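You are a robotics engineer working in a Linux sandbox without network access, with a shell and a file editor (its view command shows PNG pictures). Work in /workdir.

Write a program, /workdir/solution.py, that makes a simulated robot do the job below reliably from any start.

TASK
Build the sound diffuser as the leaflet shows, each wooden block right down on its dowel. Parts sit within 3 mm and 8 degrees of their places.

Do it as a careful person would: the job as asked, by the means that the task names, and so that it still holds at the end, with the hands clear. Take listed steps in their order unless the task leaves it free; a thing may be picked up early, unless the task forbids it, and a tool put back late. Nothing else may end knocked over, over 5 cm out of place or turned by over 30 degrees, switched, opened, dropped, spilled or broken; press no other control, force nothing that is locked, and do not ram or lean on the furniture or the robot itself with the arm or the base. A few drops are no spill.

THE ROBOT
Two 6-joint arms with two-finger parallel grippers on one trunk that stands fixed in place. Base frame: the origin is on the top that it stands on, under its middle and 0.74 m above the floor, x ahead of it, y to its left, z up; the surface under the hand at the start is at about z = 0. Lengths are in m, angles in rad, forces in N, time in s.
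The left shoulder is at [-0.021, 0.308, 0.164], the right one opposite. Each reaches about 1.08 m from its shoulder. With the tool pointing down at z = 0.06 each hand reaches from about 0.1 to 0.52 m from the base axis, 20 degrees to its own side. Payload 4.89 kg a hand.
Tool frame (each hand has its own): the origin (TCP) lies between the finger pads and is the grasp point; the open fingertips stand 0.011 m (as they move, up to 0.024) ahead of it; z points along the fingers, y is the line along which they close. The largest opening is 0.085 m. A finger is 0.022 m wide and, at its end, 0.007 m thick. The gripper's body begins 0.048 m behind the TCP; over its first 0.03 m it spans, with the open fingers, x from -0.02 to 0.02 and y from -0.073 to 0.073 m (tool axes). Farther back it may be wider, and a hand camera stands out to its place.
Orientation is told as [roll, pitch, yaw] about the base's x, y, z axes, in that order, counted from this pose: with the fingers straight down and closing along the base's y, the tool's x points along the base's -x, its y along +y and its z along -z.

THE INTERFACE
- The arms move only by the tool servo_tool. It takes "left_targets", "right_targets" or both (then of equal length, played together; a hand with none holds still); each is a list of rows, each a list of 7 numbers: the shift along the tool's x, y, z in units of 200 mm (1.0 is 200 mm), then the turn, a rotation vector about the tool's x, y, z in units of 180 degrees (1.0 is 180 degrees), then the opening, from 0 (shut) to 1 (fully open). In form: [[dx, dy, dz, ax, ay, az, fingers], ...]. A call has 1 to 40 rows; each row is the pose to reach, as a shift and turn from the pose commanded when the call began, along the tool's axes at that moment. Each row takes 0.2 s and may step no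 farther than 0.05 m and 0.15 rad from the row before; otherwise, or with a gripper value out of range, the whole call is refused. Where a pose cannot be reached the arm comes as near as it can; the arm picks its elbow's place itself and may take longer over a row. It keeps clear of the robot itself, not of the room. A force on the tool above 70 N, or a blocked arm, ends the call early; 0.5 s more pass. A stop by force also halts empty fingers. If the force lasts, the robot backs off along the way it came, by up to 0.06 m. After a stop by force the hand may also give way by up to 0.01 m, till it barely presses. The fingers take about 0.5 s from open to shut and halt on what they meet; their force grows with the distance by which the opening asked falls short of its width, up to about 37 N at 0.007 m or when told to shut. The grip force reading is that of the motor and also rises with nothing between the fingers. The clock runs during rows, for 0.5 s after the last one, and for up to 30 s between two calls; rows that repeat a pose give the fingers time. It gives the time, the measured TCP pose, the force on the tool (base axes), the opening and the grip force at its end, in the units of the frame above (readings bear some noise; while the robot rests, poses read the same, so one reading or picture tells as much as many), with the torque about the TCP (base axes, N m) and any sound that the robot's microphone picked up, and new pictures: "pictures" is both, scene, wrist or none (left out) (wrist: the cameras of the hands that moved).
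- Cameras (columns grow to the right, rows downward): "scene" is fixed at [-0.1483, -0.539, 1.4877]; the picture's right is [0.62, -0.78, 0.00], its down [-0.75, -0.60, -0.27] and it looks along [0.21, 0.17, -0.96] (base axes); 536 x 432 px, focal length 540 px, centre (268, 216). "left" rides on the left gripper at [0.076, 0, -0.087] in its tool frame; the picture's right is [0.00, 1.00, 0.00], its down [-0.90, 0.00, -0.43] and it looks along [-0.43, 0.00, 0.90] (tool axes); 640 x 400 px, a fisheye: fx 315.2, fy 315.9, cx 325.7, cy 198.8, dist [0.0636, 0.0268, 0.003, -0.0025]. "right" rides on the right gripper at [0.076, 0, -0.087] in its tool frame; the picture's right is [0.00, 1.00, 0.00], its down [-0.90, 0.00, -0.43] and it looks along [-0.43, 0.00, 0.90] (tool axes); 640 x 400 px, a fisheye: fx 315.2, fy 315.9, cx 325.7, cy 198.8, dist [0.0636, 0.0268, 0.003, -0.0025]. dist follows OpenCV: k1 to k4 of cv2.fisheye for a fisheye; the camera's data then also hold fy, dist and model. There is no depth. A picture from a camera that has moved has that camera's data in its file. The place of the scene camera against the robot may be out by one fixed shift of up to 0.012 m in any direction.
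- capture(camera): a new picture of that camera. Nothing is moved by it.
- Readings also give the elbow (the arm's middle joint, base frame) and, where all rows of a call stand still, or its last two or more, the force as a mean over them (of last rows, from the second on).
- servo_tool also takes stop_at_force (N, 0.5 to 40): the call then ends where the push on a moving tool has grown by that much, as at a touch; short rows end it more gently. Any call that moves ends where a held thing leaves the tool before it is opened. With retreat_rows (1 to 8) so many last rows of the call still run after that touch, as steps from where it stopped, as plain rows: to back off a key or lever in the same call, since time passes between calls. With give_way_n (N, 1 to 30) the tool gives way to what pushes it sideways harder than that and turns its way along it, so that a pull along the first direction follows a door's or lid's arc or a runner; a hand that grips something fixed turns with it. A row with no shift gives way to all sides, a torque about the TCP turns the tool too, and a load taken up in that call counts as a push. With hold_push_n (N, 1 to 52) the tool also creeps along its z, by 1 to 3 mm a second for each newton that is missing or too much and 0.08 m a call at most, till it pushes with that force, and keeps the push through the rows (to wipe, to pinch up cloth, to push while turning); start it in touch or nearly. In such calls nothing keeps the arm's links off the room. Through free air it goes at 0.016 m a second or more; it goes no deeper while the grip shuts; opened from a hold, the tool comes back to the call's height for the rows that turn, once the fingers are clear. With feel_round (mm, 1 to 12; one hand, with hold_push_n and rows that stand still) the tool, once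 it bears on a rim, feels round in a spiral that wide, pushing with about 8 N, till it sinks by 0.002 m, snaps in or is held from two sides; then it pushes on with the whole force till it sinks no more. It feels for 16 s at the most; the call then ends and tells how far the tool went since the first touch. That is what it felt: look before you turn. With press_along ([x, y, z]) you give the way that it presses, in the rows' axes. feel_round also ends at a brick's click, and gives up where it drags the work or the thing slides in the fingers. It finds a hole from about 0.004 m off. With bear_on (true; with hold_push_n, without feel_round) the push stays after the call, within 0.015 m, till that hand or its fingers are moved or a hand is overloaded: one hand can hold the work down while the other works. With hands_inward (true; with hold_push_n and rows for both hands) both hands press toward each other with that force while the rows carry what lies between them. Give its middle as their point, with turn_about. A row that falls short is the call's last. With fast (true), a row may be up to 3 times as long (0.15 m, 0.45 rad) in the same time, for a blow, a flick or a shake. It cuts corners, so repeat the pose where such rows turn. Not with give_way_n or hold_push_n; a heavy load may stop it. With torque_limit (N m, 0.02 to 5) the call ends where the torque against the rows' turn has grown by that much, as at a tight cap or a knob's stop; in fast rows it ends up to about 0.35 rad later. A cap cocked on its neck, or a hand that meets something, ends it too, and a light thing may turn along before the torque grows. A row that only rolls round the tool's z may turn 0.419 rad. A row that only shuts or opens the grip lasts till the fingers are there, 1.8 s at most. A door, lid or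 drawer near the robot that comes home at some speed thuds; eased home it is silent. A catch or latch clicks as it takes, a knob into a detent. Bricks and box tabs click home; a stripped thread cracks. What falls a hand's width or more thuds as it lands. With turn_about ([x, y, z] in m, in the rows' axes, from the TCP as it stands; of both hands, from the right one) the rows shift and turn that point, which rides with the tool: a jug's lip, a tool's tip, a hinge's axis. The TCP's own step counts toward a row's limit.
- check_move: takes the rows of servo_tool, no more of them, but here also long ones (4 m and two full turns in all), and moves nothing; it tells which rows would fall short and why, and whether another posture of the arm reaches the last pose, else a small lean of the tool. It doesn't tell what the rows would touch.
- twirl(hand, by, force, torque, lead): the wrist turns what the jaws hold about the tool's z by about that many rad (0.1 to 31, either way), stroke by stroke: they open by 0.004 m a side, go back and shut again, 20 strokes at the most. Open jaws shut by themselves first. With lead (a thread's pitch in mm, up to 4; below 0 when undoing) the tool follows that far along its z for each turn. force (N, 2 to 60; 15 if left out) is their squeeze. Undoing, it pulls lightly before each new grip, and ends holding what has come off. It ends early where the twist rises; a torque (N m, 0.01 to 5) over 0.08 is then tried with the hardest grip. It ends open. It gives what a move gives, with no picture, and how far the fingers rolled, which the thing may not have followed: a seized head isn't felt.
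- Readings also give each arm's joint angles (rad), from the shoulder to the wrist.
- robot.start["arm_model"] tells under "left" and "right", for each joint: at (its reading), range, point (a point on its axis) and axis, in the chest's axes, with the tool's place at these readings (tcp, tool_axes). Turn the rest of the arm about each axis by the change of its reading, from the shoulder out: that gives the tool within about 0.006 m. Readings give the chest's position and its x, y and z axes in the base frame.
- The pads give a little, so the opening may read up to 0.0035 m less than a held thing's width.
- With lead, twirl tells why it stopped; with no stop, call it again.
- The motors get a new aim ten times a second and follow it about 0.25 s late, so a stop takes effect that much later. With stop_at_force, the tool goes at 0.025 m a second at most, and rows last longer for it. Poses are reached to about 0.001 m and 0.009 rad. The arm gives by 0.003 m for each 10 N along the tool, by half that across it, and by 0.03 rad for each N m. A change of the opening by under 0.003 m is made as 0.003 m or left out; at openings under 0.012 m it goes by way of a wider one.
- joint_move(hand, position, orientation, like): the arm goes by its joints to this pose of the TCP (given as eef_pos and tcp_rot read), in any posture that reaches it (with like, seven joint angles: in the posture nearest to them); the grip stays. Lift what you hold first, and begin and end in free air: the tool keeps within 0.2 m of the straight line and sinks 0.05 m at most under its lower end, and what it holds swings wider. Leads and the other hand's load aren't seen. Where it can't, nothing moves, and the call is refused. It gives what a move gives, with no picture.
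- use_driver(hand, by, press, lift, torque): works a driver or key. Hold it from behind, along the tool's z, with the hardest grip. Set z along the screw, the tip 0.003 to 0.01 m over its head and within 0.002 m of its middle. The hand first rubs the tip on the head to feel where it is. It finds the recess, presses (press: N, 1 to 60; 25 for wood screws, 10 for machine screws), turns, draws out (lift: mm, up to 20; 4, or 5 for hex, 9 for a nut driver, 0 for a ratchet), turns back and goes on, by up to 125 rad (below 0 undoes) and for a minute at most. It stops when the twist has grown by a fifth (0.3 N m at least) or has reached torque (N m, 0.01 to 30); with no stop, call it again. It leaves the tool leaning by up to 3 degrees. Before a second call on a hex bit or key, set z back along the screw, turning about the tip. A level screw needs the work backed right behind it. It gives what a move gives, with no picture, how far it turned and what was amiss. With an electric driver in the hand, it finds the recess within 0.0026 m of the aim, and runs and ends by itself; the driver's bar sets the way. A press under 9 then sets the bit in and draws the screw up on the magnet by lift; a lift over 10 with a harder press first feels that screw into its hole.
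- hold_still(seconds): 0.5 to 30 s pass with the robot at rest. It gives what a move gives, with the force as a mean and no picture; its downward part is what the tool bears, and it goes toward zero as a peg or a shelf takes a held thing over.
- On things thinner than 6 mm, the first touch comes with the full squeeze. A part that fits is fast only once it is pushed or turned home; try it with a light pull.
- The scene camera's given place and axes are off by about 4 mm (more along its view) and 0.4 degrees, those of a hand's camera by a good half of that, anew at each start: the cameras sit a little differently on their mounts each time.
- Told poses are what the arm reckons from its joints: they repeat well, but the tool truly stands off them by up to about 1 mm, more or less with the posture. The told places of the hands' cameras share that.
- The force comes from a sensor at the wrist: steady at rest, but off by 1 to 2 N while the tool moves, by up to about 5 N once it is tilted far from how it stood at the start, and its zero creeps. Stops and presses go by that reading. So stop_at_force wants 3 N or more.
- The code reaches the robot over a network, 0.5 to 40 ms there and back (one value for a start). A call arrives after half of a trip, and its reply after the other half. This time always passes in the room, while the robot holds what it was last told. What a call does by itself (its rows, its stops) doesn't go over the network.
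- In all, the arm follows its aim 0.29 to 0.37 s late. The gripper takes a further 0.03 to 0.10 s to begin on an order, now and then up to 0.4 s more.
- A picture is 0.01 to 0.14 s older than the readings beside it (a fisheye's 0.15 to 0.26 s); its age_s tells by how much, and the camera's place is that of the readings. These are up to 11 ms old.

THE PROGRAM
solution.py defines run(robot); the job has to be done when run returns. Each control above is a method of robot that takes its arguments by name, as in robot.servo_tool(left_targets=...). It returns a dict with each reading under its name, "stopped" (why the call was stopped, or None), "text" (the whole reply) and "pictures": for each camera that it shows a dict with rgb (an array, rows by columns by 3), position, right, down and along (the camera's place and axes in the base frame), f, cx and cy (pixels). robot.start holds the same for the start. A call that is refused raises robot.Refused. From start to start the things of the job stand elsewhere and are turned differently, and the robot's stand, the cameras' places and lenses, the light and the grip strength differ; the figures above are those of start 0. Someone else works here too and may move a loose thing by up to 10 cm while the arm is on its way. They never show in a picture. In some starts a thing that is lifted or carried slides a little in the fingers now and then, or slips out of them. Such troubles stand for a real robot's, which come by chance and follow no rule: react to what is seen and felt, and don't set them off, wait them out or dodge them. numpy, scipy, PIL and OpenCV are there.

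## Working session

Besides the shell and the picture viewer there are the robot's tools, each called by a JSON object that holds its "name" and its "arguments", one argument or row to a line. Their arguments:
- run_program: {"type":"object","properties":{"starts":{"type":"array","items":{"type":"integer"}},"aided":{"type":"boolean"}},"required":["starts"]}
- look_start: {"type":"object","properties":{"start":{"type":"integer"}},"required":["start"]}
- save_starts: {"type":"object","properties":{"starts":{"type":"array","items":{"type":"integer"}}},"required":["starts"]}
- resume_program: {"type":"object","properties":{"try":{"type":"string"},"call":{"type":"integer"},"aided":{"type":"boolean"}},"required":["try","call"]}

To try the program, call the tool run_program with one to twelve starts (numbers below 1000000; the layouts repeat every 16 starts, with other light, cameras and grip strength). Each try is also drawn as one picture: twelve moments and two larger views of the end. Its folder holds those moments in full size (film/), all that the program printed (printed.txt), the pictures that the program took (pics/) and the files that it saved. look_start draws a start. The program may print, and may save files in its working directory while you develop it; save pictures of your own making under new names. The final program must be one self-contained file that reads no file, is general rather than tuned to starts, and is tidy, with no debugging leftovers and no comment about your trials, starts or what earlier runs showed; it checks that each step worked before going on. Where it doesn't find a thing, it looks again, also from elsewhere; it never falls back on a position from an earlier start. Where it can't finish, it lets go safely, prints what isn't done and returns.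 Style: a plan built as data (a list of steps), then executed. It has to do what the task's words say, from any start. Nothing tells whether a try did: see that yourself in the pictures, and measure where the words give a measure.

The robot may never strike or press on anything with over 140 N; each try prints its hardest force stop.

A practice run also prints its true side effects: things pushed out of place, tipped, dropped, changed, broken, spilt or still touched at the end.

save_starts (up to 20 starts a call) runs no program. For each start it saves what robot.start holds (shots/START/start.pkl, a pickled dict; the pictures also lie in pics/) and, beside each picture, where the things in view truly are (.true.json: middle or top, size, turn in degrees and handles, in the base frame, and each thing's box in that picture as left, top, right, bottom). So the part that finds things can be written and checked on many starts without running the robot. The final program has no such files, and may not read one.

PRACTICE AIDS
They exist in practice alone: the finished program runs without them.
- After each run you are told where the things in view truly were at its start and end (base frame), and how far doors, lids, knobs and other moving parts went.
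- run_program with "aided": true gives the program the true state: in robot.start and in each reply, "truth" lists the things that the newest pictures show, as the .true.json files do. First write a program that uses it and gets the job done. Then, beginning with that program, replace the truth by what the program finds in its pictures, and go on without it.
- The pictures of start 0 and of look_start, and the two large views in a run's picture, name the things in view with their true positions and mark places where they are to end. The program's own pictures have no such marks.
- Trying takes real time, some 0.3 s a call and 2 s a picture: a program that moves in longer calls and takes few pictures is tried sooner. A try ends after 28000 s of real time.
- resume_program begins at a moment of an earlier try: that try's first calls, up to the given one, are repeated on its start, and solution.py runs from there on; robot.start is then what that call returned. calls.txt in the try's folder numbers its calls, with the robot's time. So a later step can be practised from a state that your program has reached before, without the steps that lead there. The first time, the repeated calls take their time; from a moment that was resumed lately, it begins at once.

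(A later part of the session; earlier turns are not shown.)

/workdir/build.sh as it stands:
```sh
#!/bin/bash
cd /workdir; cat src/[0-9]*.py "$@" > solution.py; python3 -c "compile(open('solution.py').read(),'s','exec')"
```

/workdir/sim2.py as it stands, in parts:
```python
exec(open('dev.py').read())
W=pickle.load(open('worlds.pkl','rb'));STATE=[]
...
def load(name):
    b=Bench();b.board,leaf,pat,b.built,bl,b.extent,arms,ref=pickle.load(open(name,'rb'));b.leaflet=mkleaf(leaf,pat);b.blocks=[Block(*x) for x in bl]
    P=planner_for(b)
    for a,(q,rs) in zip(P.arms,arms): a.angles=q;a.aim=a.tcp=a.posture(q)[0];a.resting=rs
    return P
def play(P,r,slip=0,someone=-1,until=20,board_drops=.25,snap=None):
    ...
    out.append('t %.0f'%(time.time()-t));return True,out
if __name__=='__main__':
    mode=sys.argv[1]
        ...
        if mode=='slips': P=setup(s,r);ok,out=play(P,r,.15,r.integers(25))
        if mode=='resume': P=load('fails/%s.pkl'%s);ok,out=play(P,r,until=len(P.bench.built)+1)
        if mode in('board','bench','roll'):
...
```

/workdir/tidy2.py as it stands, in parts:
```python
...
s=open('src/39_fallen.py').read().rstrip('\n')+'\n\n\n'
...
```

View /workdir/v/a.png

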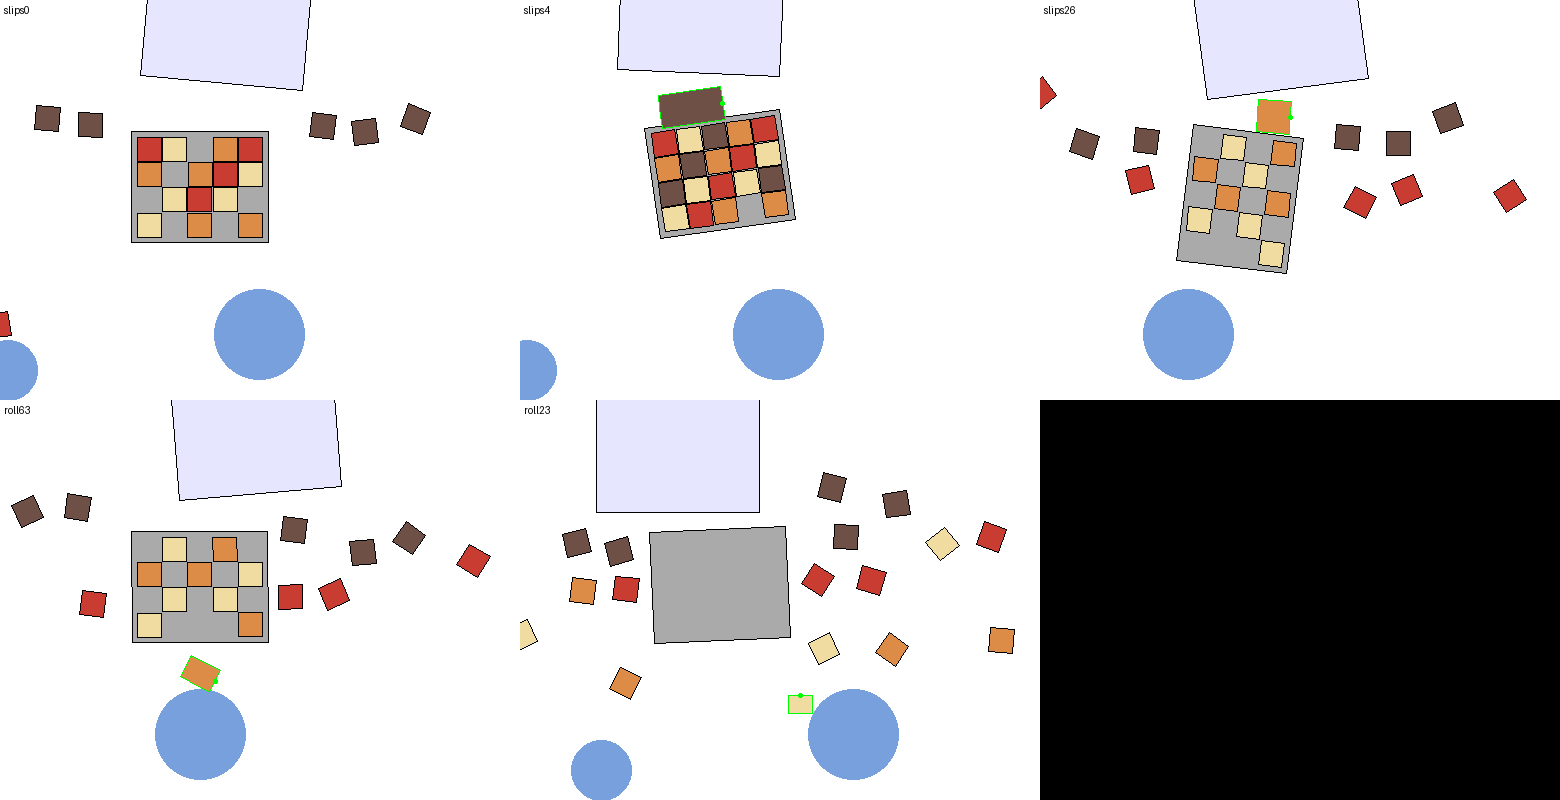

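```bash
cd /workdir; cat > t55.py <<'E'
import sys
src=open('sim2.py').read();src=src[:src.rindex("if __name__")]
if sys.argv[1]=='old': src=src.replace("exec(open('dev.py').read())","exec(open('dev.py').read().replace('/workdir/src/[0-9]','/tmp/src_r024/[0-9]'))")
exec(src)
for n in sys.argv[2:]:
    P=load('fails/%s.pkl'%n);print(sys.argv[1],n,play(P,np.random.default_rng(0),until=len(P.bench.built)+1),flush=True)
E
python3 t55.py old slips0 slips4 slips26 roll63 & python3 t55.py new slips0 slips4 slips26 roll63; wait; sed -n 1,219p src/20_arm.py
```

```text
new slips0 (False, ['FAIL padauk (1, 0)'])
old slips0 (False, ['FAIL padauk (1, 0)'])
new slips4 (False, ['FAIL walnut (3, 0)'])
old slips4 (False, ['FAIL walnut (3, 0)'])
new slips26 (False, ['FAIL cherry (0, 2)'])
old slips26 (False, ['FAIL cherry (0, 2)'])
new roll63 (False, ['FAIL cherry (2, 0)'])
old roll63 (False, ['FAIL cherry (2, 0)'])
# ------------------------------------------------------------------ the arms

UPPER_ARM, FOREARM, ARM_OFFSET, WRIST, HAND = 0.425, 0.392, 0.134, 0.100, 0.242
FULL_OPENING = 0.085
SHORT = "out of reach"  # the robot's words for a move that falls short
TRUNK = [(np.array([0.0, 0, 0.11]), np.array([-0.17, 0, 0.8]), 0.04),
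         (np.array([-0.07, 0, 0.11]), np.array([0.06, 0, 0.11]), 0.03),
         (np.array([0.0, 0, 0.0]), np.array([0.0, 0, 0.06]), 0.05)]
HAND_RODS = [((0, -0.045, -0.043), (0, 0.045, -0.043), 0.02), ((0.03, 0, -0.1), (0.075, 0, -0.09), 0.022),
             ((0, -0.033, -0.02), (0, -0.033, 0.018), 0.021), ((0, 0.033, -0.02), (0, 0.033, 0.018), 0.021)]
LINKS = 7  # so many of an arm's rods come before those of its hand


def fingertip(opening):
    """How far ahead of the TCP the fingertips stand; they swing forward as they close."""
    return np.sqrt(0.0575 ** 2 - (opening / 2 - 0.0057) ** 2) - 0.033


def hand_boxes(opening):
    """The gripper and its camera, in the tool's frame."""
    tool, inner, tip = np.eye(4), opening / 2, fingertip(opening)
    boxes = [box(tool, (-0.04, -0.04, -0.14), (0.04, 0.04, -0.06)),
             box(tool, (0.04, -0.022, -0.125), (0.103, 0.022, -0.078)),
             box(tool, (-0.065, -0.02, -0.13), (-0.04, 0.02, -0.08))]
    for s in (-1, 1):
        boxes += [box(tool, (-0.011, s * inner, tip - 0.038), (0.011, s * (inner + 0.01), tip)),
                  box(tool, (-0.014, s * inner, tip - 0.04), (0.014, s * (inner + 0.018), tip - 0.024)),
                  box(tool, (-0.02, s * (inner - 0.004), tip - 0.062), (0.02, s * (inner + 0.031), tip - 0.04)),
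                  box(tool, (-0.02, 0, -0.1), (0.02, s * 0.071, -0.048))]
    return boxes


def tool_gaps(tcps, carried, obstacles):
    """For each tool pose, the gap between the boxes that ride on the tool and the obstacles."""
    poses, halves = stacked(carried)
    gaps = box_gaps((tcps[:, None] @ poses).reshape(-1, 4, 4), np.tile(halves, (len(tcps), 1)), obstacles)
    return gaps.reshape(len(tcps), len(carried)).min(-1)


class Arm:
    """One arm: its kinematics, its latest readings and the pose that it was last told to take.

    Joint angles are the six that move. The left arm is the mirror image of the right one.
    """

    def __init__(self, robot, side):
        self.robot, self.side = robot, side
        model = robot.start["arm_model"][side]
        self.base = np.add(model["point"][0], robot.start["chest position"])
        self.ranges = np.delete(model["range"], 2, axis=0)
        self.mirror = np.array([1.0, -1.0 if side == "left" else 1.0, 1.0])
        self.mount = np.eye(4)  # the camera's true pose against the told one
        self.calibrated = self.resting = False
        self.load = None  # the block in the fingers, posed in the tool's frame
        self.perch = None  # while the hand is down among the kit: the pose above to go back to
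        self.note(robot.start)
        self.aim, self.opening = self.tcp, FULL_OPENING

    def note(self, reply):
        self.reply = reply
        turn = Rotation.from_euler("xyz", reply[self.side + "_tcp_rot"]).as_rotvec()
        self.tcp = pose(reply[self.side + "_eef_pos"], turn) @ FINGERS_DOWN
        self.angles = np.delete(reply[self.side + "_joint angles"], 2)
        self.width = reply[self.side + "_grip_width"]

    @property
    def holding(self):
        return abs(self.width - SIDE) < 0.004

    def miss(self, tcp):
        return length(self.tcp[:3, 3] - tcp[:3, 3])

    def boxes(self):
        """All that rides on the tool, in its frame."""
        return hand_boxes(SIDE) + [self.load.solid] if self.load else hand_boxes(self.opening)

    # kinematics, for many poses at once

    def joints_for(self, tcps):
        """The joint angles for each tool pose; not a number where there are none."""
        tcps = np.asarray(tcps)
        x, z = tcps[..., :3, 0] * self.mirror, tcps[..., :3, 2] * self.mirror
        wrist = (tcps[..., :3, 3] - self.base) * self.mirror - HAND * z
        with np.errstate(invalid="ignore"):
            pan = np.arctan2(wrist[..., 1], wrist[..., 0]) - np.arcsin(ARM_OFFSET / length(wrist[..., :2]))
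            ahead = np.stack([np.cos(pan), np.sin(pan), 0 * pan], axis=-1)
            aside = np.cross(UP, ahead)
            link = unit(np.cross(z, aside))
            r, h = ((wrist - WRIST * link) * ahead).sum(-1), (wrist - WRIST * link)[..., 2]
            elbow = np.arccos((r * r + h * h - UPPER_ARM ** 2 - FOREARM ** 2) / (2 * UPPER_ARM * FOREARM))
            lift = np.arctan2(r, h) - np.arctan2(FOREARM * np.sin(elbow), UPPER_ARM + FOREARM * np.cos(elbow))
            bend = lift + elbow - np.arctan2(-link[..., 2], (link * ahead).sum(-1))
            roll = np.arctan2((x * np.cross(link, z)).sum(-1), -(x * link).sum(-1))
            return np.stack([pan, lift, elbow, bend, np.arccos((z * aside).sum(-1)), roll], axis=-1)

    def posture(self, joints):
        """The tool poses, and the links and the hand as rods from the base out, at these joint angles."""
        pan, lift, elbow, bend, swivel, roll = np.moveaxis(joints, -1, 0)[..., None]
        ahead = np.concatenate([np.cos(pan), np.sin(pan), 0 * pan], axis=-1)
        aside = np.cross(UP, ahead)
        link = np.cos(lift + elbow - bend) * ahead - np.sin(lift + elbow - bend) * UP
        z = np.cross(aside, link) * np.sin(swivel) + aside * np.cos(swivel)
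        x = np.cross(link, z) * np.sin(roll) - link * np.cos(roll)
        knee = UPPER_ARM * (np.cos(lift) * UP + np.sin(lift) * ahead)
        cuff = knee + FOREARM * (np.cos(lift + elbow) * UP + np.sin(lift + elbow) * ahead)
        wrist = cuff + ARM_OFFSET * aside + WRIST * link
        rods = [(0 * aside - 0.16 * UP, 0 * aside - 0.01 * UP, 0.075),
                (0.04 * aside, 0.145 * aside, 0.058),
                (0.14 * aside - 0.06 * knee, 0.14 * aside + knee, 0.062),
                (knee + 0.027 * aside, knee + 0.147 * aside, 0.055),
                (knee + 0.007 * aside, cuff + 0.007 * aside, 0.038),
                (cuff - 0.013 * aside, cuff + 0.127 * aside, 0.04),
                (wrist - 0.11 * link, wrist + 0.01 * link, 0.04),
                (wrist - 0.02 * z, wrist + 0.15 * z, 0.04)]
        x, z = x * self.mirror, z * self.mirror
        tcps = np.zeros(joints.shape[:-1] + (4, 4))
        tcps[..., :3, :] = np.stack([x, np.cross(z, x), z, wrist * self.mirror + self.base + HAND * z], axis=-1)
        tcps[..., 3, 3] = 1
        return tcps, [(a * self.mirror + self.base, b * self.mirror + self.base, r) for a, b, r in rods] \
            + [((tcps @ (*a, 1))[..., :3], (tcps @ (*b, 1))[..., :3], r) for a, b, r in HAND_RODS]

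    def joints(self):
        """The joint angles at the commanded pose, with whole turns as the arm reads them."""
        joints = self.joints_for(self.aim)
        if np.isnan(joints).any():
            return self.angles
        return joints + 2 * np.pi * np.round((self.angles - joints) / (2 * np.pi))

    def links(self):
        return self.posture(self.joints())[1]

    def body_gaps(self, joints, other_links):
        """For each posture, the room left before the arm meets the robot or a joint's end."""
        rods = self.posture(joints)[1]
        gaps = [np.minimum(joints - self.ranges[:, 0], self.ranges[:, 1] - joints).min(-1) - 0.05,
                joints[:, 2] - 0.3,
                length(rods[LINKS][0][:, :2] - self.base[:2]) - ARM_OFFSET - 0.02]
        for index, (start, end, radius) in enumerate(rods[2:]):
            points = np.linspace(start, end, 9, axis=1)
            gaps.append(rod_gaps(points, TRUNK).min(-1) - radius)
            gaps.append(rod_gaps(points, other_links).min(-1) - radius - 0.05)
            if index >= 3:
                gaps.append(rod_gaps(points, rods[:3]).min(-1) - radius - (0.035 if index < 5 else 0.011))
        return np.nan_to_num(np.min(gaps, axis=0), nan=-1.0)

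    def link_gaps(self, joints, obstacles):
        """For each posture, the gap between the links and the obstacles."""
        gaps = np.full(len(joints), 0.05)
        for start, end, radius in self.posture(joints)[1][1:LINKS + 1]:
            points = np.linspace(start, end, 7, axis=1).reshape(-1, 3)
            gaps = np.minimum(gaps, point_gaps(points, obstacles).min(-1, initial=1).reshape(-1, 7).min(-1) - radius)
        return gaps

    # motion

    def rows(self, tcps, opening):
        steps = [difference(self.aim, tcp) for tcp in tcps]
        return [[*(shift / 0.2), *(turn / np.pi), min(opening / FULL_OPENING, 1)] for shift, turn in steps]

    def reaches(self, tcp):
        """Ask the robot whether the tool can take this pose."""
        reply = self.robot.check_move(**{self.side + "_targets": self.rows([tcp], self.opening)})
        return "no clear posture" not in reply["text"]

    def follow(self, tcps, opening=None, **options):
        """Go through the poses, one a row. Return why the robot stopped early, if it did."""
        self.opening = self.opening if opening is None else opening
        while tcps:
            rows = self.rows(tcps[:40], self.opening)
            count = next((n for n, row in enumerate(rows) if length(row[3:6]) > 0.8), len(rows))
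            path, tcps = [self.aim] + tcps[:count], tcps[count:]
            try:
                self.note(self.robot.servo_tool(**{self.side + "_targets": rows[:count]}, **options))
            except self.robot.Refused as refusal:
                raise Trouble(f"the {self.side} arm refused a move: {refusal}") from None
            if self.reply["stopped"]:
                way = [between for a, b in zip(path, path[1:]) for between in straight(a, b, 0.0003, 0.003)]
                weights = [5, 5, 5, 1, 1, 1]
                self.aim = min(way, key=lambda tcp: length(np.concatenate(difference(tcp, self.tcp)) * weights))
                return self.reply["stopped"]
            if self.miss(path[-1]) > (0.003 if SHORT in self.reply["text"] else 0.015):
                self.aim = self.tcp
                return SHORT
            self.aim = path[-1]
        return None

    def feel_round(self):
        """Press downward and feel round in a small spiral, till the load sinks."""
        self.follow([self.aim] * 2, hold_push_n=10, feel_round=2.5, press_along=(-self.aim[2, :3]).tolist())
        self.aim, self.perch = self.tcp, raised(self.tcp, self.perch[2, 3] - self.tcp[2, 3])

    def grip(self, opening):
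        self.follow([self.aim], opening)

    def picture(self):
        """Let the arm come to rest, take a picture, and learn from the readings where the tool really is."""
        self.follow([self.aim] * 2, pictures="wrist")
        shift, turn = difference(self.aim, self.tcp)
        self.aim = self.aim @ pose(shift, turn if length(turn) > 0.02 else turn / 4)
        return self.reply["pictures"][self.side]


def straight(start, end, step=0.04, turn_step=0.13):
    shift, turn = difference(start, end)
    count = int(max(length(shift) / step, length(turn) / turn_step)) + 1
    return [start @ pose(shift * k / count, turn * k / count) for k in range(1, count + 1)]


def swing(arm, start, end):
    """The postures, one a row, of an eased straight move of the joints."""
    def eased(count):
        t = np.linspace(0, 1, count + 1)
        return start + (end - start) * (t - 0.5 * np.sin(2 * np.pi * t) / (2 * np.pi))[:, None]

    tcps = arm.posture(eased(40))[0]
    turns = Rotation.from_matrix(tcps[:-1, :3, :3].transpose(0, 2, 1) @ tcps[1:, :3, :3]).magnitude()
    return eased(int(40 * max(length(np.diff(tcps[:, :3, 3], axis=0)).max() / 0.047, turns.max() / 0.142)) + 1)[1:]
```

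```bash
cd /workdir; ./build.sh; rm -rf /tmp/src_r026; cp -r src /tmp/src_r026; grep -c "" solution.py; grep -n "truth\|pickle\|open(" solution.py
```

```text
2061
```

{"name": "run_program", "arguments": {
  "starts": [104,105,106,107,108,109,110,111,112,113,114,115]
}}

```text
start 104: the program ran to its end; ended at 1299 s after 497 calls; force stops 0; side effects: none; picture: runs/026_start104/film.png
truly, at the start (base frame, m): dowel board middle [0.297, -0.42, 0.016], turned -90.0 degrees; padauk block middle [0.378, -0.809, 0.04], turned -110.0 degrees; maple block middle [0.208, -0.845, 0.015], turned -26.0 degrees; walnut block middle [0.297, -0.756, 0.053], turned -164.0 degrees; cherry block middle [0.112, -0.82, 0.028], turned 141.0 degrees; padauk block middle [0.299, -0.677, 0.04], turned -90.0 degrees; cherry block middle [0.23, -0.725, 0.028], turned -80.0 degrees; walnut block middle [0.458, -0.65, 0.053], turned -85.0 degrees; cherry block middle [0.298, -0.036, 0.028], turned 171.0 degrees; padauk block middle [0.297, -0.605, 0.04], turned -88.0 degrees; maple block middle [0.149, -0.583, 0.015], turned -98.0 degrees; walnut block middle [0.362, -0.597, 0.053], turned -101.0 degrees; maple block middle [0.133, -0.073, 0.015], turned -109.0 degrees; padauk block middle [0.47, -0.066, 0.04], turned 83.0 degrees; maple block middle [0.259, -0.168, 0.015], turned -88.0 degrees; walnut block middle [0.405, -0.149, 0.053], turned -94.0 degrees
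truly, at the end (base frame, m): dowel board middle [0.297, -0.418, 0.016], turned -90.0 degrees; padauk block middle [0.369, -0.334, 0.058], turned 90.0 degrees; maple block middle [0.368, -0.376, 0.033], turned 180.0 degrees; walnut block middle [0.368, -0.418, 0.071], turned 90.0 degrees; cherry block middle [0.368, -0.46, 0.046], turned 90.0 degrees; padauk block middle [0.368, -0.502, 0.058], turned 90.0 degrees; cherry block middle [0.327, -0.418, 0.046], turned 180.0 degrees; walnut block middle [0.284, -0.501, 0.071], turned 89.0 degrees; cherry block middle [0.327, -0.334, 0.046], turned -1.0 degrees; padauk block middle [0.326, -0.46, 0.058], turned 180.0 degrees; maple block middle [0.285, -0.376, 0.033], turned 0.0 degrees; walnut block middle [0.285, -0.334, 0.071], turned 180.0 degrees; maple block middle [0.326, -0.501, 0.033], turned 0.0 degrees; padauk block middle [0.284, -0.418, 0.058], turned 0.0 degrees; maple block middle [0.284, -0.459, 0.033], turned 90.0 degrees; walnut block middle [0.327, -0.375, 0.071], turned 90.0 degrees
the maple block cannot be taken as planned; trying anew
The diffuser is built.

start 105: the program ran to its end; ended at 1318 s after 471 calls; force stops 0; side effects: none; picture: runs/026_start105/film.png
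truly, at the start (base frame, m): dowel board middle [0.312, -0.322, 0.016], turned -88.0 degrees; padauk block middle [0.284, -0.691, 0.04], turned -109.0 degrees; maple block middle [0.07, -0.613, 0.015], turned 113.0 degrees; walnut block middle [0.361, -0.654, 0.053], turned -66.0 degrees; cherry block middle [0.209, -0.757, 0.028], turned 152.0 degrees; padauk block middle [0.315, -0.571, 0.04], turned 66.0 degrees; cherry block middle [0.164, -0.603, 0.028], turned -119.0 degrees; walnut block middle [0.399, -0.584, 0.053], turned -95.0 degrees; cherry block middle [0.301, 0.122, 0.028], turned -116.0 degrees; padauk block middle [0.29, -0.484, 0.04], turned -101.0 degrees; maple block middle [0.16, -0.507, 0.015], turned -107.0 degrees; walnut block middle [0.394, -0.492, 0.053], turned -77.0 degrees; maple block middle [0.102, 0.075, 0.015], turned -111.0 degrees; padauk block middle [0.373, 0.056, 0.04], turned -145.0 degrees; maple block middle [0.113, -0.003, 0.015], turned -97.0 degrees; walnut block middle [0.383, -0.065, 0.053], turned -107.0 degrees
truly, at the end (base frame, m): dowel board middle [0.313, -0.325, 0.016], turned -90.0 degrees; padauk block middle [0.383, -0.241, 0.058], turned -180.0 degrees; maple block middle [0.383, -0.283, 0.033], turned -179.0 degrees; walnut block middle [0.384, -0.324, 0.071], turned -179.0 degrees; cherry block middle [0.342, -0.241, 0.046], turned 0.0 degrees; padauk block middle [0.385, -0.408, 0.058], turned -180.0 degrees; cherry block middle [0.385, -0.366, 0.046], turned 91.0 degrees; walnut block middle [0.341, -0.283, 0.071], turned -180.0 degrees; cherry block middle [0.342, -0.325, 0.046], turned -179.0 degrees; padauk block middle [0.342, -0.366, 0.058], turned 90.0 degrees; maple block middle [0.258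, -0.241, 0.033], turned -179.0 degrees; walnut block middle [0.3, -0.241, 0.071], turned -180.0 degrees; maple block middle [0.3, -0.283, 0.033], turned -90.0 degrees; padauk block middle [0.3, -0.325, 0.058], turned -180.0 degrees; maple block middle [0.3, -0.367, 0.033], turned -91.0 degrees; walnut block middle [0.301, -0.409, 0.071], turned -179.0 degrees
the cherry block cannot be taken as planned; trying anew
The diffuser is built.

start 106: the program ran to its end; ended at 2433 s after 848 calls; force stops 0; side effects: none; picture: runs/026_start106/film.png
truly, at the start (base frame, m): dowel board middle [0.286, -0.512, 0.016], turned -7.0 degrees; padauk block middle [0.293, -0.958, 0.04], turned 124.0 degrees; maple block middle [0.284, -0.878, 0.015], turned -63.0 degrees; walnut block middle [0.42, -0.854, 0.053], turned -70.0 degrees; cherry block middle [0.056, -0.931, 0.028], turned -55.0 degrees; padauk block middle [0.298, -0.785, 0.04], turned -67.0 degrees; cherry block middle [0.102, -0.767, 0.028], turned -125.0 degrees; walnut block middle [0.377, -0.772, 0.053], turned -89.0 degrees; cherry block middle [0.338, -0.172, 0.028], turned 134.0 degrees; padauk block middle [0.279, -0.709, 0.04], turned -118.0 degrees; maple block middle [0.149, -0.683, 0.015], turned 107.0 degrees; walnut block middle [0.387, -0.687, 0.053], turned -94.0 degrees; maple block middle [0.157, -0.161, 0.015], turned -116.0 degrees; padauk block middle [0.461, -0.174, 0.04], turned -51.0 degrees; maple block middle [0.127, -0.26, 0.015], turned -85.0 degrees; walnut block middle [0.376, -0.249, 0.053], turned -105.0 degrees
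truly, at the end (base frame, m): dowel board middle [0.282, -0.509, 0.016], turned -8.0 degrees; padauk block middle [0.231, -0.305, 0.02], turned 73.0 degrees; maple block middle [0.322, -0.528, 0.033], turned 172.0 degrees; walnut block middle [0.297, -0.308, 0.053], turned -90.0 degrees; cherry block middle [0.358, -0.576, 0.046], turned -99.0 degrees; padauk block middle [0.375, -0.451, 0.058], turned 82.0 degrees; cherry block middle [0.334, -0.445, 0.046], turned -99.0 degrees; walnut block middle [0.178, -0.247, 0.053], turned 120.0 degrees; cherry block middle [0.275, -0.564, 0.046], turned -8.0 degrees; padauk block middle [0.328, -0.487, 0.058], turned 172.0 degrees; maple block middle [0.37, -0.492, 0.033], turned 83.0 degrees; walnut block middle [0.298, -0.369, 0.053], turned 0.0 degrees; maple block middle [0.192, -0.552, 0.033], turned 82.0 degrees; padauk block middle [0.233, -0.558, 0.058], turned -98.0 degrees; maple block middle [0.239, -0.516, 0.033], turned 172.0 degrees; walnut block middle [0.376, -0.249, 0.053], turned -105.0 degrees
the maple block slipped from the fingers; trying anew
the padauk block slipped from the fingers; trying anew
the maple block cannot be taken as planned; trying anew
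the maple block cannot be taken as planned; trying anew
the cherry block slipped from the fingers; trying anew
the padauk block slipped from the fingers; trying anew
the padauk block slipped from the fingers; trying anew
the padauk block slipped from the fingers; trying anew
a pose is out of the right arm's reach; trying anew
a pose is out of the right arm's reach; trying anew
the dowel is out of reach; trying anew
the right arm has no clear way; trying anew
the right arm has no clear way; trying anew
the right arm has no clear way; trying anew
the right arm has no clear way; trying anew
Stopped: there is no room to put the block down. Not done: set padauk block 5; set walnut block 1; set walnut block 2; set walnut block 3; set walnut block 4; set walnut block 5; look the diffuser over.
The diffuser is not finished.
Stopped: the right arm has no clear way. Not done: withdraw the hands.

start 107: the program ran to its end; ended at 1496 s after 554 calls; force stops 0; side effects: none; picture: runs/026_start107/film.png
truly, at the start (base frame, m): dowel board middle [0.294, -0.325, 0.016], turned 22.0 degrees; padauk block middle [0.321, -0.744, 0.04], turned 58.0 degrees; maple block middle [0.233, -0.667, 0.015], turned -158.0 degrees; walnut block middle [0.35, -0.671, 0.053], turned -120.0 degrees; cherry block middle [0.109, -0.639, 0.028], turned -96.0 degrees; padauk block middle [0.292, -0.593, 0.04], turned -63.0 degrees; cherry block middle [0.187, -0.597, 0.028], turned -88.0 degrees; walnut block middle [0.379, -0.591, 0.053], turned 2.0 degrees; cherry block middle [0.284, 0.029, 0.028], turned -5.0 degrees; padauk block middle [0.299, -0.521, 0.04], turned -52.0 degrees; maple block middle [0.197, -0.525, 0.015], turned -119.0 degrees; walnut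 block middle [0.373, -0.505, 0.053], turned -73.0 degrees; maple block middle [0.281, 0.134, 0.015], turned -122.0 degrees; padauk block middle [0.347, 0.041, 0.04], turned 20.0 degrees; maple block middle [0.254, -0.038, 0.015], turned -110.0 degrees; walnut block middle [0.466, -0.076, 0.053], turned -68.0 degrees
truly, at the end (base frame, m): dowel board middle [0.296, -0.322, 0.016], turned 21.0 degrees; padauk block middle [0.35, -0.226, 0.058], turned 21.0 degrees; maple block middle [0.365, -0.265, 0.033], turned 111.0 degrees; walnut block middle [0.379, -0.304, 0.071], turned -69.0 degrees; cherry block middle [0.394, -0.343, 0.046], turned -158.0 degrees; padauk block middle [0.325, -0.28, 0.058], turned -69.0 degrees; cherry block middle [0.31, -0.24, 0.046], turned 111.0 degrees; walnut block middle [0.222, -0.363, 0.071], turned -69.0 degrees; cherry block middle [0.286, -0.295, 0.046], turned -160.0 degrees; padauk block middle [0.276, -0.388, 0.058], turned -69.0 degrees; maple block middle [0.262, -0.349, 0.033], turned -69.0 degrees; walnut block middle [0.246, -0.31, 0.071], turned -69.0 degrees; maple block middle [0.34, -0.319, 0.033], turned -159.0 degrees; padauk block middle [0.301, -0.333, 0.058], turned 111.0 degrees; maple block middle [0.232, -0.27, 0.033], turned -159.0 degrees; walnut block middle [0.271, -0.255, 0.071], turned 21.0 degrees
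the cherry block cannot be taken as planned; trying anew
The diffuser is built.

start 108: the program ran to its end; ended at 843 s after 293 calls; force stops 0; side effects: none; picture: runs/026_start108/film.png
truly, at the start (base frame, m): dowel board middle [0.195, -0.218, 0.016], turned 105.0 degrees; padauk block middle [0.336, -0.679, 0.04], turned 30.0 degrees; maple block middle [0.216, -0.572, 0.015], turned -59.0 degrees; walnut block middle [0.434, -0.541, 0.053], turned -101.0 degrees; cherry block middle [0.114, -0.699, 0.028], turned 175.0 degrees; padauk block middle [0.3, -0.518, 0.04], turned -58.0 degrees; cherry block middle [0.218, -0.484, 0.028], turned 56.0 degrees; walnut block middle [0.444, -0.481, 0.053], turned -89.0 degrees; cherry block middle [0.394, 0.1, 0.028], turned -70.0 degrees; padauk block middle [0.371, -0.33, 0.04], turned -102.0 degrees; maple block middle [0.297, -0.447, 0.015], turned -91.0 degrees; walnut block middle [0.386, -0.409, 0.053], turned 2.0 degrees; maple block middle [0.142, 0.172, 0.015], turned -79.0 degrees; padauk block middle [0.309, 0.104, 0.04], turned 71.0 degrees; maple block middle [0.153, -0.011, 0.015], turned -104.0 degrees; walnut block middle [0.394, 0.01, 0.053], turned -106.0 degrees
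truly, at the end (base frame, m): dowel board middle [0.192, -0.218, 0.016], turned 103.0 degrees; padauk block middle [0.336, -0.679, 0.04], turned 30.0 degrees; maple block middle [0.133, -0.275, 0.033], turned 104.0 degrees; walnut block middle [0.434, -0.541, 0.053], turned -101.0 degrees; cherry block middle [0.226, -0.123, 0.046], turned 13.0 degrees; padauk block middle [0.356, -0.229, 0.04], turned -60.0 degrees; cherry block middle [0.184, -0.306, 0.046], turned 104.0 degrees; walnut block middle [0.444, -0.481, 0.053], turned -89.0 degrees; cherry block middle [0.164, -0.224, 0.046], turned 14.0 degrees; padauk block middle [0.371, -0.33, 0.04], turned -102.0 degrees; maple block middle [0.215, -0.255, 0.033], turned 104.0 degrees; walnut block middle [0.386, -0.409, 0.053], turned 2.0 degrees; maple block middle [0.145, -0.143, 0.033], turned -76.0 degrees; padauk block middle [0.309, 0.104, 0.04], turned 71.0 degrees; maple block middle [0.195, -0.174, 0.033], turned -167.0 degrees; walnut block middle [0.394, 0.01, 0.053], turned -106.0 degrees
the maple block slipped from the fingers; trying anew
the cherry block cannot be taken as planned; trying anew
Stopped: no block can be brought to the next dowel. Not done: set padauk block 1; set padauk block 2; set padauk block 3; set padauk block 4; set padauk block 5; set walnut block 1; set walnut block 2; set walnut block 3; set walnut block 4; set walnut block 5; look the diffuser over.
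The diffuser is not finished.

start 109: the program ran to its end; ended at 1230 s after 476 calls; force stops 0; side effects: none; picture: runs/026_start109/film.png
truly, at the start (base frame, m): dowel board middle [0.318, -0.399, 0.016], turned -90.0 degrees; padauk block middle [0.415, -0.781, 0.04], turned 37.0 degrees; maple block middle [0.13, -0.684, 0.015], turned 83.0 degrees; walnut block middle [0.493, -0.701, 0.053], turned -80.0 degrees; cherry block middle [0.197, -0.882, 0.028], turned -94.0 degrees; padauk block middle [0.339, -0.715, 0.04], turned -72.0 degrees; cherry block middle [0.22, -0.673, 0.028], turned -96.0 degrees; walnut block middle [0.421, -0.694, 0.053], turned -96.0 degrees; cherry block middle [0.357, 0.01, 0.028], turned -21.0 degrees; padauk block middle [0.292, -0.603, 0.04], turned -148.0 degrees; maple block middle [0.153, -0.563, 0.015], turned -98.0 degrees; walnut block middle [0.382, -0.57, 0.053], turned -88.0 degrees; maple block middle [0.107, -0.099, 0.015], turned -127.0 degrees; padauk block middle [0.379, -0.088, 0.04], turned -104.0 degrees; maple block middle [0.214, -0.053, 0.015], turned -115.0 degrees; walnut block middle [0.391, -0.155, 0.053], turned -99.0 degrees
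truly, at the end (base frame, m): dowel board middle [0.319, -0.4, 0.016], turned -90.0 degrees; padauk block middle [0.39, -0.317, 0.058], turned 90.0 degrees; maple block middle [0.39, -0.359, 0.033], turned 180.0 degrees; walnut block middle [0.306, -0.316, 0.071], turned -90.0 degrees; cherry block middle [0.39, -0.442, 0.046], turned -91.0 degrees; padauk block middle [0.39, -0.485, 0.058], turned 180.0 degrees; cherry block middle [0.348, -0.4, 0.046], turned 180.0 degrees; walnut block middle [0.39, -0.4, 0.071], turned 180.0 degrees; cherry block middle [0.348, -0.317, 0.046], turned -180.0 degrees; padauk block middle [0.348, -0.442, 0.058], turned 90.0 degrees; maple block middle [0.307, -0.358, 0.033], turned -90.0 degrees; walnut block middle [0.348, -0.359, 0.071], turned 180.0 degrees; maple block middle [0.348, -0.484, 0.033], turned 89.0 degrees; padauk block middle [0.306, -0.4, 0.058], turned 180.0 degrees; maple block middle [0.306, -0.442, 0.033], turned -90.0 degrees; walnut block middle [0.306, -0.484, 0.071], turned -180.0 degrees
the maple block cannot be taken as planned; trying anew
the maple block slipped from the fingers; trying anew
something lies on the spot for the block; trying anew
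The diffuser is built.

start 110: the program ran to its end; ended at 1171 s after 433 calls; force stops 0; side effects: none; picture: runs/026_start110/film.png
truly, at the start (base frame, m): dowel board middle [0.288, -0.041, 0.016], turned -94.0 degrees; padauk block middle [0.342, -0.44, 0.04], turned -65.0 degrees; maple block middle [0.162, -0.266, 0.015], turned -81.0 degrees; walnut block middle [0.46, -0.33, 0.053], turned -84.0 degrees; cherry block middle [0.261, -0.456, 0.028], turned -23.0 degrees; padauk block middle [0.353, -0.316, 0.04], turned -81.0 degrees; cherry block middle [0.227, -0.274, 0.028], turned -92.0 degrees; walnut block middle [0.462, -0.201, 0.053], turned -74.0 degrees; cherry block middle [0.339, 0.4, 0.028], turned -72.0 degrees; padauk block middle [0.279, -0.21, 0.04], turned -91.0 degrees; maple block middle [0.221, -0.205, 0.015], turned -98.0 degrees; walnut block middle [0.356, -0.247, 0.053], turned -90.0 degrees; maple block middle [0.15, 0.279, 0.015], turned -54.0 degrees; padauk block middle [0.38, 0.33, 0.04], turned -88.0 degrees; maple block middle [0.273, 0.321, 0.015], turned -22.0 degrees; walnut block middle [0.385, 0.257, 0.053], turned -63.0 degrees
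truly, at the end (base frame, m): dowel board middle [0.289, -0.04, 0.016], turned -94.0 degrees; padauk block middle [0.366, 0.038, 0.058], turned -95.0 degrees; maple block middle [0.28, 0.002, 0.033], turned -5.0 degrees; walnut block middle [0.321, -0.001, 0.071], turned -5.0 degrees; cherry block middle [0.228, -0.12, 0.046], turned 85.0 degrees; padauk block middle [0.276, -0.039, 0.058], turned 175.0 degrees; cherry block middle [0.234, -0.036, 0.046], turned -95.0 degrees; walnut block middle [0.231, -0.078, 0.071], turned 175.0 degrees; cherry block middle [0.318, -0.042, 0.046], turned 85.0 degrees; padauk block middle [0.315, -0.084, 0.058], turned 175.0 degrees; maple block middle [0.311, -0.126, 0.033], turned 85.0 degrees; walnut block middle [0.269, -0.123, 0.071], turned -94.0 degrees; maple block middle [0.241, 0.048, 0.033], turned 176.0 degrees; padauk block middle [0.237, 0.006, 0.058], turned 85.0 degrees; maple block middle [0.273, -0.081, 0.033], turned 176.0 degrees; walnut block middle [0.36, -0.045, 0.071], turned 85.0 degrees
the maple block cannot be taken as planned; trying anew
The diffuser is built.

start 111: the program ran to its end; ended at 1275 s after 483 calls; force stops 0; side effects: none; picture: runs/026_start111/film.png
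truly, at the start (base frame, m): dowel board middle [0.297, -0.42, 0.016], turned -90.0 degrees; padauk block middle [0.348, -0.878, 0.04], turned -123.0 degrees; maple block middle [0.213, -0.77, 0.015], turned 81.0 degrees; walnut block middle [0.385, -0.768, 0.053], turned -125.0 degrees; cherry block middle [0.249, -0.849, 0.028], turned -33.0 degrees; padauk block middle [0.292, -0.642, 0.04], turned -64.0 degrees; cherry block middle [0.116, -0.607, 0.028], turned -108.0 degrees; walnut block middle [0.363, -0.69, 0.053], turned -81.0 degrees; cherry block middle [0.386, -0.051, 0.028], turned 29.0 degrees; padauk block middle [0.287, -0.57, 0.04], turned 0.0 degrees; maple block middle [0.217, -0.603, 0.015], turned 50.0 degrees; walnut block middle [0.4, -0.575, 0.053], turned 172.0 degrees; maple block middle [0.102, -0.065, 0.015], turned -90.0 degrees; padauk block middle [0.295, -0.049, 0.04], turned 65.0 degrees; maple block middle [0.217, -0.152, 0.015], turned -113.0 degrees; walnut block middle [0.428, -0.13, 0.053], turned -68.0 degrees
truly, at the end (base frame, m): dowel board middle [0.296, -0.421, 0.016], turned -90.0 degrees; padauk block middle [0.367, -0.505, 0.058], turned 90.0 degrees; maple block middle [0.367, -0.379, 0.033], turned -90.0 degrees; walnut block middle [0.284, -0.505, 0.071], turned 90.0 degrees; cherry block middle [0.367, -0.463, 0.046], turned -90.0 degrees; padauk block middle [0.367, -0.337, 0.058], turned 0.0 degrees; cherry block middle [0.325, -0.421, 0.046], turned 0.0 degrees; walnut block middle [0.241, -0.463, 0.071], turned 90.0 degrees; cherry block middle [0.325, -0.337, 0.046], turned -90.0 degrees; padauk block middle [0.283, -0.421, 0.058], turned -90.0 degrees; maple block middle [0.241, -0.337, 0.033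], turned 90.0 degrees; walnut block middle [0.367, -0.421, 0.071], turned 90.0 degrees; maple block middle [0.283, -0.463, 0.033], turned 0.0 degrees; padauk block middle [0.326, -0.463, 0.058], turned -89.0 degrees; maple block middle [0.325, -0.505, 0.033], turned -180.0 degrees; walnut block middle [0.325, -0.379, 0.071], turned -90.0 degrees
The diffuser is built.

start 112: the program ran to its end; ended at 1183 s after 450 calls; force stops 0; side effects: none; picture: runs/026_start112/film.png
truly, at the start (base frame, m): dowel board middle [0.297, -0.32, 0.016], turned -90.0 degrees; padauk block middle [0.365, -0.75, 0.04], turned -115.0 degrees; maple block middle [0.275, -0.697, 0.015], turned 2.0 degrees; walnut block middle [0.419, -0.678, 0.053], turned -107.0 degrees; cherry block middle [0.188, -0.74, 0.028], turned 96.0 degrees; padauk block middle [0.299, -0.585, 0.04], turned -106.0 degrees; cherry block middle [0.189, -0.58, 0.028], turned -79.0 degrees; walnut block middle [0.397, -0.595, 0.053], turned -77.0 degrees; cherry block middle [0.308, 0.133, 0.028], turned 60.0 degrees; padauk block middle [0.331, -0.498, 0.04], turned -69.0 degrees; maple block middle [0.219, -0.489, 0.015], turned 132.0 degrees; walnut block middle [0.407, -0.525, 0.053], turned -95.0 degrees; maple block middle [0.103, 0.045, 0.015], turned 19.0 degrees; padauk block middle [0.303, 0.04, 0.04], turned 31.0 degrees; maple block middle [0.225, 0.006, 0.015], turned -66.0 degrees; walnut block middle [0.421, -0.065, 0.053], turned -95.0 degrees
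truly, at the end (base frame, m): dowel board middle [0.297, -0.321, 0.016], turned -90.0 degrees; padauk block middle [0.368, -0.237, 0.058], turned -180.0 degrees; maple block middle [0.368, -0.279, 0.033], turned -90.0 degrees; walnut block middle [0.368, -0.321, 0.071], turned -90.0 degrees; cherry block middle [0.326, -0.236, 0.046], turned 0.0 degrees; padauk block middle [0.367, -0.405, 0.058], turned -1.0 degrees; cherry block middle [0.242, -0.32, 0.046], turned 90.0 degrees; walnut block middle [0.326, -0.278, 0.071], turned 90.0 degrees; cherry block middle [0.368, -0.363, 0.046], turned -91.0 degrees; padauk block middle [0.326, -0.362, 0.058], turned 180.0 degrees; maple block middle [0.284, -0.363, 0.033], turned -90.0 degrees; walnut block middle [0.284, -0.236, 0.071], turned 90.0 degrees; maple block middle [0.284, -0.279, 0.033], turned 90.0 degrees; padauk block middle [0.284, -0.321, 0.058], turned 0.0 degrees; maple block middle [0.242, -0.237, 0.033], turned 179.0 degrees; walnut block middle [0.284, -0.404, 0.071], turned 90.0 degrees
The diffuser is built.

start 113: the program ran to its end; ended at 1422 s after 511 calls; force stops 0; side effects: none; picture: runs/026_start113/film.png
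truly, at the start (base frame, m): dowel board middle [0.265, -0.077, 0.016], turned -88.0 degrees; padauk block middle [0.375, -0.496, 0.04], turned -52.0 degrees; maple block middle [0.164, -0.319, 0.015], turned 117.0 degrees; walnut block middle [0.448, -0.381, 0.053], turned -97.0 degrees; cherry block middle [0.26, -0.586, 0.028], turned 76.0 degrees; padauk block middle [0.26, -0.307, 0.04], turned -92.0 degrees; cherry block middle [0.053, -0.304, 0.028], turned -101.0 degrees; walnut block middle [0.334, -0.341, 0.053], turned -91.0 degrees; cherry block middle [0.383, 0.324, 0.028], turned -123.0 degrees; padauk block middle [0.279, -0.232, 0.04], turned -84.0 degrees; maple block middle [0.111, -0.245, 0.015], turned -112.0 degrees; walnut block middle [0.376, -0.273, 0.053], turned -74.0 degrees; maple block middle [0.277, 0.343, 0.015], turned -65.0 degrees; padauk block middle [0.254, 0.257, 0.04], turned -83.0 degrees; maple block middle [0.047, 0.196, 0.015], turned -112.0 degrees; walnut block middle [0.354, 0.193, 0.053], turned -58.0 degrees
truly, at the end (base frame, m): dowel board middle [0.265, -0.08, 0.016], turned -89.0 degrees; padauk block middle [0.333, 0.006, 0.058], turned -89.0 degrees; maple block middle [0.296, -0.163, 0.033], turned -178.0 degrees; walnut block middle [0.25, 0.004, 0.071], turned -88.0 degrees; cherry block middle [0.294, -0.079, 0.046], turned -89.0 degrees; padauk block middle [0.338, -0.162, 0.058], turned -179.0 degrees; cherry block middle [0.21, -0.081, 0.046], turned 91.0 degrees; walnut block middle [0.335, -0.078, 0.071], turned -88.0 degrees; cherry block middle [0.291, 0.005, 0.046], turned 91.0 degrees; padauk block middle [0.251, -0.08, 0.058], turned -179.0 degrees; maple block middle [0.208, 0.003, 0.033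], turned -89.0 degrees; walnut block middle [0.211, -0.123, 0.071], turned -179.0 degrees; maple block middle [0.253, -0.122, 0.033], turned -178.0 degrees; padauk block middle [0.209, -0.039, 0.058], turned 2.0 degrees; maple block middle [0.335, -0.036, 0.033], turned -178.0 degrees; walnut block middle [0.292, -0.037, 0.071], turned -179.0 degrees
the maple block cannot be taken as planned; trying anew
The diffuser is built.

start 114: the program ran to its end; ended at 1373 s after 516 calls; force stops 0; side effects: none; picture: runs/026_start114/film.png
truly, at the start (base frame, m): dowel board middle [0.256, -0.305, 0.016], turned -93.0 degrees; padauk block middle [0.36, -0.74, 0.04], turned -179.0 degrees; maple block middle [0.192, -0.664, 0.015], turned -156.0 degrees; walnut block middle [0.482, -0.666, 0.053], turned -101.0 degrees; cherry block middle [0.151, -0.763, 0.028], turned 9.0 degrees; padauk block middle [0.283, -0.582, 0.04], turned -101.0 degrees; cherry block middle [0.118, -0.54, 0.028], turned -65.0 degrees; walnut block middle [0.416, -0.595, 0.053], turned -108.0 degrees; cherry block middle [0.291, 0.099, 0.028], turned 37.0 degrees; padauk block middle [0.28, -0.471, 0.04], turned 177.0 degrees; maple block middle [0.206, -0.509, 0.015], turned -100.0 degrees; walnut block middle [0.416, -0.46, 0.053], turned -121.0 degrees; maple block middle [0.201, 0.107, 0.015], turned -80.0 degrees; padauk block middle [0.394, 0.014, 0.04], turned -76.0 degrees; maple block middle [0.318, 0.025, 0.015], turned -89.0 degrees; walnut block middle [0.372, -0.057, 0.053], turned -56.0 degrees
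truly, at the end (base frame, m): dowel board middle [0.255, -0.306, 0.016], turned -93.0 degrees; padauk block middle [0.331, -0.226, 0.058], turned 177.0 degrees; maple block middle [0.328, -0.268, 0.033], turned 87.0 degrees; walnut block middle [0.286, -0.265, 0.071], turned 86.0 degrees; cherry block middle [0.195, -0.387, 0.046], turned 87.0 degrees; padauk block middle [0.321, -0.394, 0.058], turned 87.0 degrees; cherry block middle [0.289, -0.224, 0.046], turned 87.0 degrees; walnut block middle [0.325, -0.31, 0.071], turned 177.0 degrees; cherry block middle [0.323, -0.352, 0.046], turned -93.0 degrees; padauk block middle [0.242, -0.305, 0.058], turned 86.0 degrees; maple block middle [0.279, -0.391, 0.033], turned -93.0 degrees; walnut block middle [0.237, -0.389, 0.071], turned 87.0 degrees; maple block middle [0.205, -0.219, 0.033], turned 177.0 degrees; padauk block middle [0.281, -0.349, 0.058], turned 87.0 degrees; maple block middle [0.24, -0.347, 0.033], turned 177.0 degrees; walnut block middle [0.247, -0.222, 0.071], turned 176.0 degrees
The diffuser is built.

start 115: the program ran to its end; ended at 1361 s after 514 calls; force stops 0; side effects: none; picture: runs/026_start115/film.png
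truly, at the start (base frame, m): dowel board middle [0.268, -0.4, 0.016], turned -93.0 degrees; padauk block middle [0.33, -0.878, 0.04], turned -88.0 degrees; maple block middle [0.042, -0.715, 0.015], turned -43.0 degrees; walnut block middle [0.276, -0.781, 0.053], turned -128.0 degrees; cherry block middle [0.092, -0.825, 0.028], turned 179.0 degrees; padauk block middle [0.297, -0.698, 0.04], turned -75.0 degrees; cherry block middle [0.178, -0.663, 0.028], turned -90.0 degrees; walnut block middle [0.372, -0.687, 0.053], turned -87.0 degrees; cherry block middle [0.41, 0.026, 0.028], turned -112.0 degrees; padauk block middle [0.245, -0.604, 0.04], turned -71.0 degrees; maple block middle [0.109, -0.532, 0.015], turned -22.0 degrees; walnut block middle [0.362, -0.577, 0.053], turned -97.0 degrees; maple block middle [0.181, 0.005, 0.015], turned -93.0 degrees; padauk block middle [0.413, -0.07, 0.04], turned 88.0 degrees; maple block middle [0.257, -0.123, 0.015], turned -102.0 degrees; walnut block middle [0.432, -0.168, 0.053], turned -78.0 degrees
truly, at the end (base frame, m): dowel board middle [0.268, -0.396, 0.016], turned -94.0 degrees; padauk block middle [0.344, -0.317, 0.058], turned -94.0 degrees; maple block middle [0.342, -0.36, 0.033], turned 176.0 degrees; walnut block middle [0.249, -0.479, 0.071], turned 176.0 degrees; cherry block middle [0.213, -0.392, 0.046], turned -4.0 degrees; padauk block middle [0.294, -0.44, 0.058], turned -4.0 degrees; cherry block middle [0.336, -0.443, 0.046], turned 176.0 degrees; walnut block middle [0.338, -0.401, 0.071], turned -94.0 degrees; cherry block middle [0.302, -0.315, 0.046], turned 86.0 degrees; padauk block middle [0.333, -0.485, 0.058], turned 176.0 degrees; maple block middle [0.252, -0.438,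 0.033], turned 86.0 degrees; walnut block middle [0.299, -0.356, 0.071], turned 176.0 degrees; maple block middle [0.291, -0.482, 0.033], turned -4.0 degrees; padauk block middle [0.255, -0.395, 0.058], turned -94.0 degrees; maple block middle [0.219, -0.309, 0.033], turned -96.0 degrees; walnut block middle [0.21, -0.434, 0.071], turned 176.0 degrees
a pose is out of the right arm's reach; trying anew
a pose is out of the right arm's reach; trying anew
a pose is out of the right arm's reach; trying anew
a pose is out of the right arm's reach; trying anew
The diffuser is built.
```

```bash
cd /workdir; ls runs/026_start106 runs/026_start108; tail -30 runs/026_start106/calls.txt | cut -c1-220; ls runs/026_start106/pics | tail -8; cmp solution.py <(cat src/[0-9]*.py) && echo same
```

```text
runs/026_start106:
calls.txt
film
film.png
pics
printed.txt
solution.py

runs/026_start108:
calls.txt
film
film.png
pics
printed.txt
solution.py
819 2301.8 s check_move
820 2301.9 s check_move
821 2302.8 s servo_tool
822 2305.6 s servo_tool
823 2305.7 s check_move
824 2305.7 s check_move
825 2306.8 s servo_tool
826 2312.3 s servo_tool
827 2313.4 s servo_tool
828 2316.0 s servo_tool
829 2317.1 s servo_tool
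830 2318.6 s servo_tool
831 2321.0 s servo_tool
832 2322.1 s servo_tool
833 2326.1 s servo_tool
834 2327.2 s servo_tool
835 2329.1 s servo_tool
836 2346.4 s servo_tool
837 2347.5 s servo_tool
838 2364.4 s servo_tool
839 2365.5 s servo_tool
840 2382.4 s servo_tool
841 2383.6 s servo_tool
842 2384.9 s servo_tool
843 2386.3 s servo_tool
844 2387.3 s servo_tool
845 2424.4 s servo_tool
846 2430.1 s servo_tool
847 2431.2 s servo_tool
848 2432.7 s servo_tool
902_right.json
902_right.png
904_right.json
904_right.png
906_right.json
906_right.png
909_right.json
909_right.png
same
```

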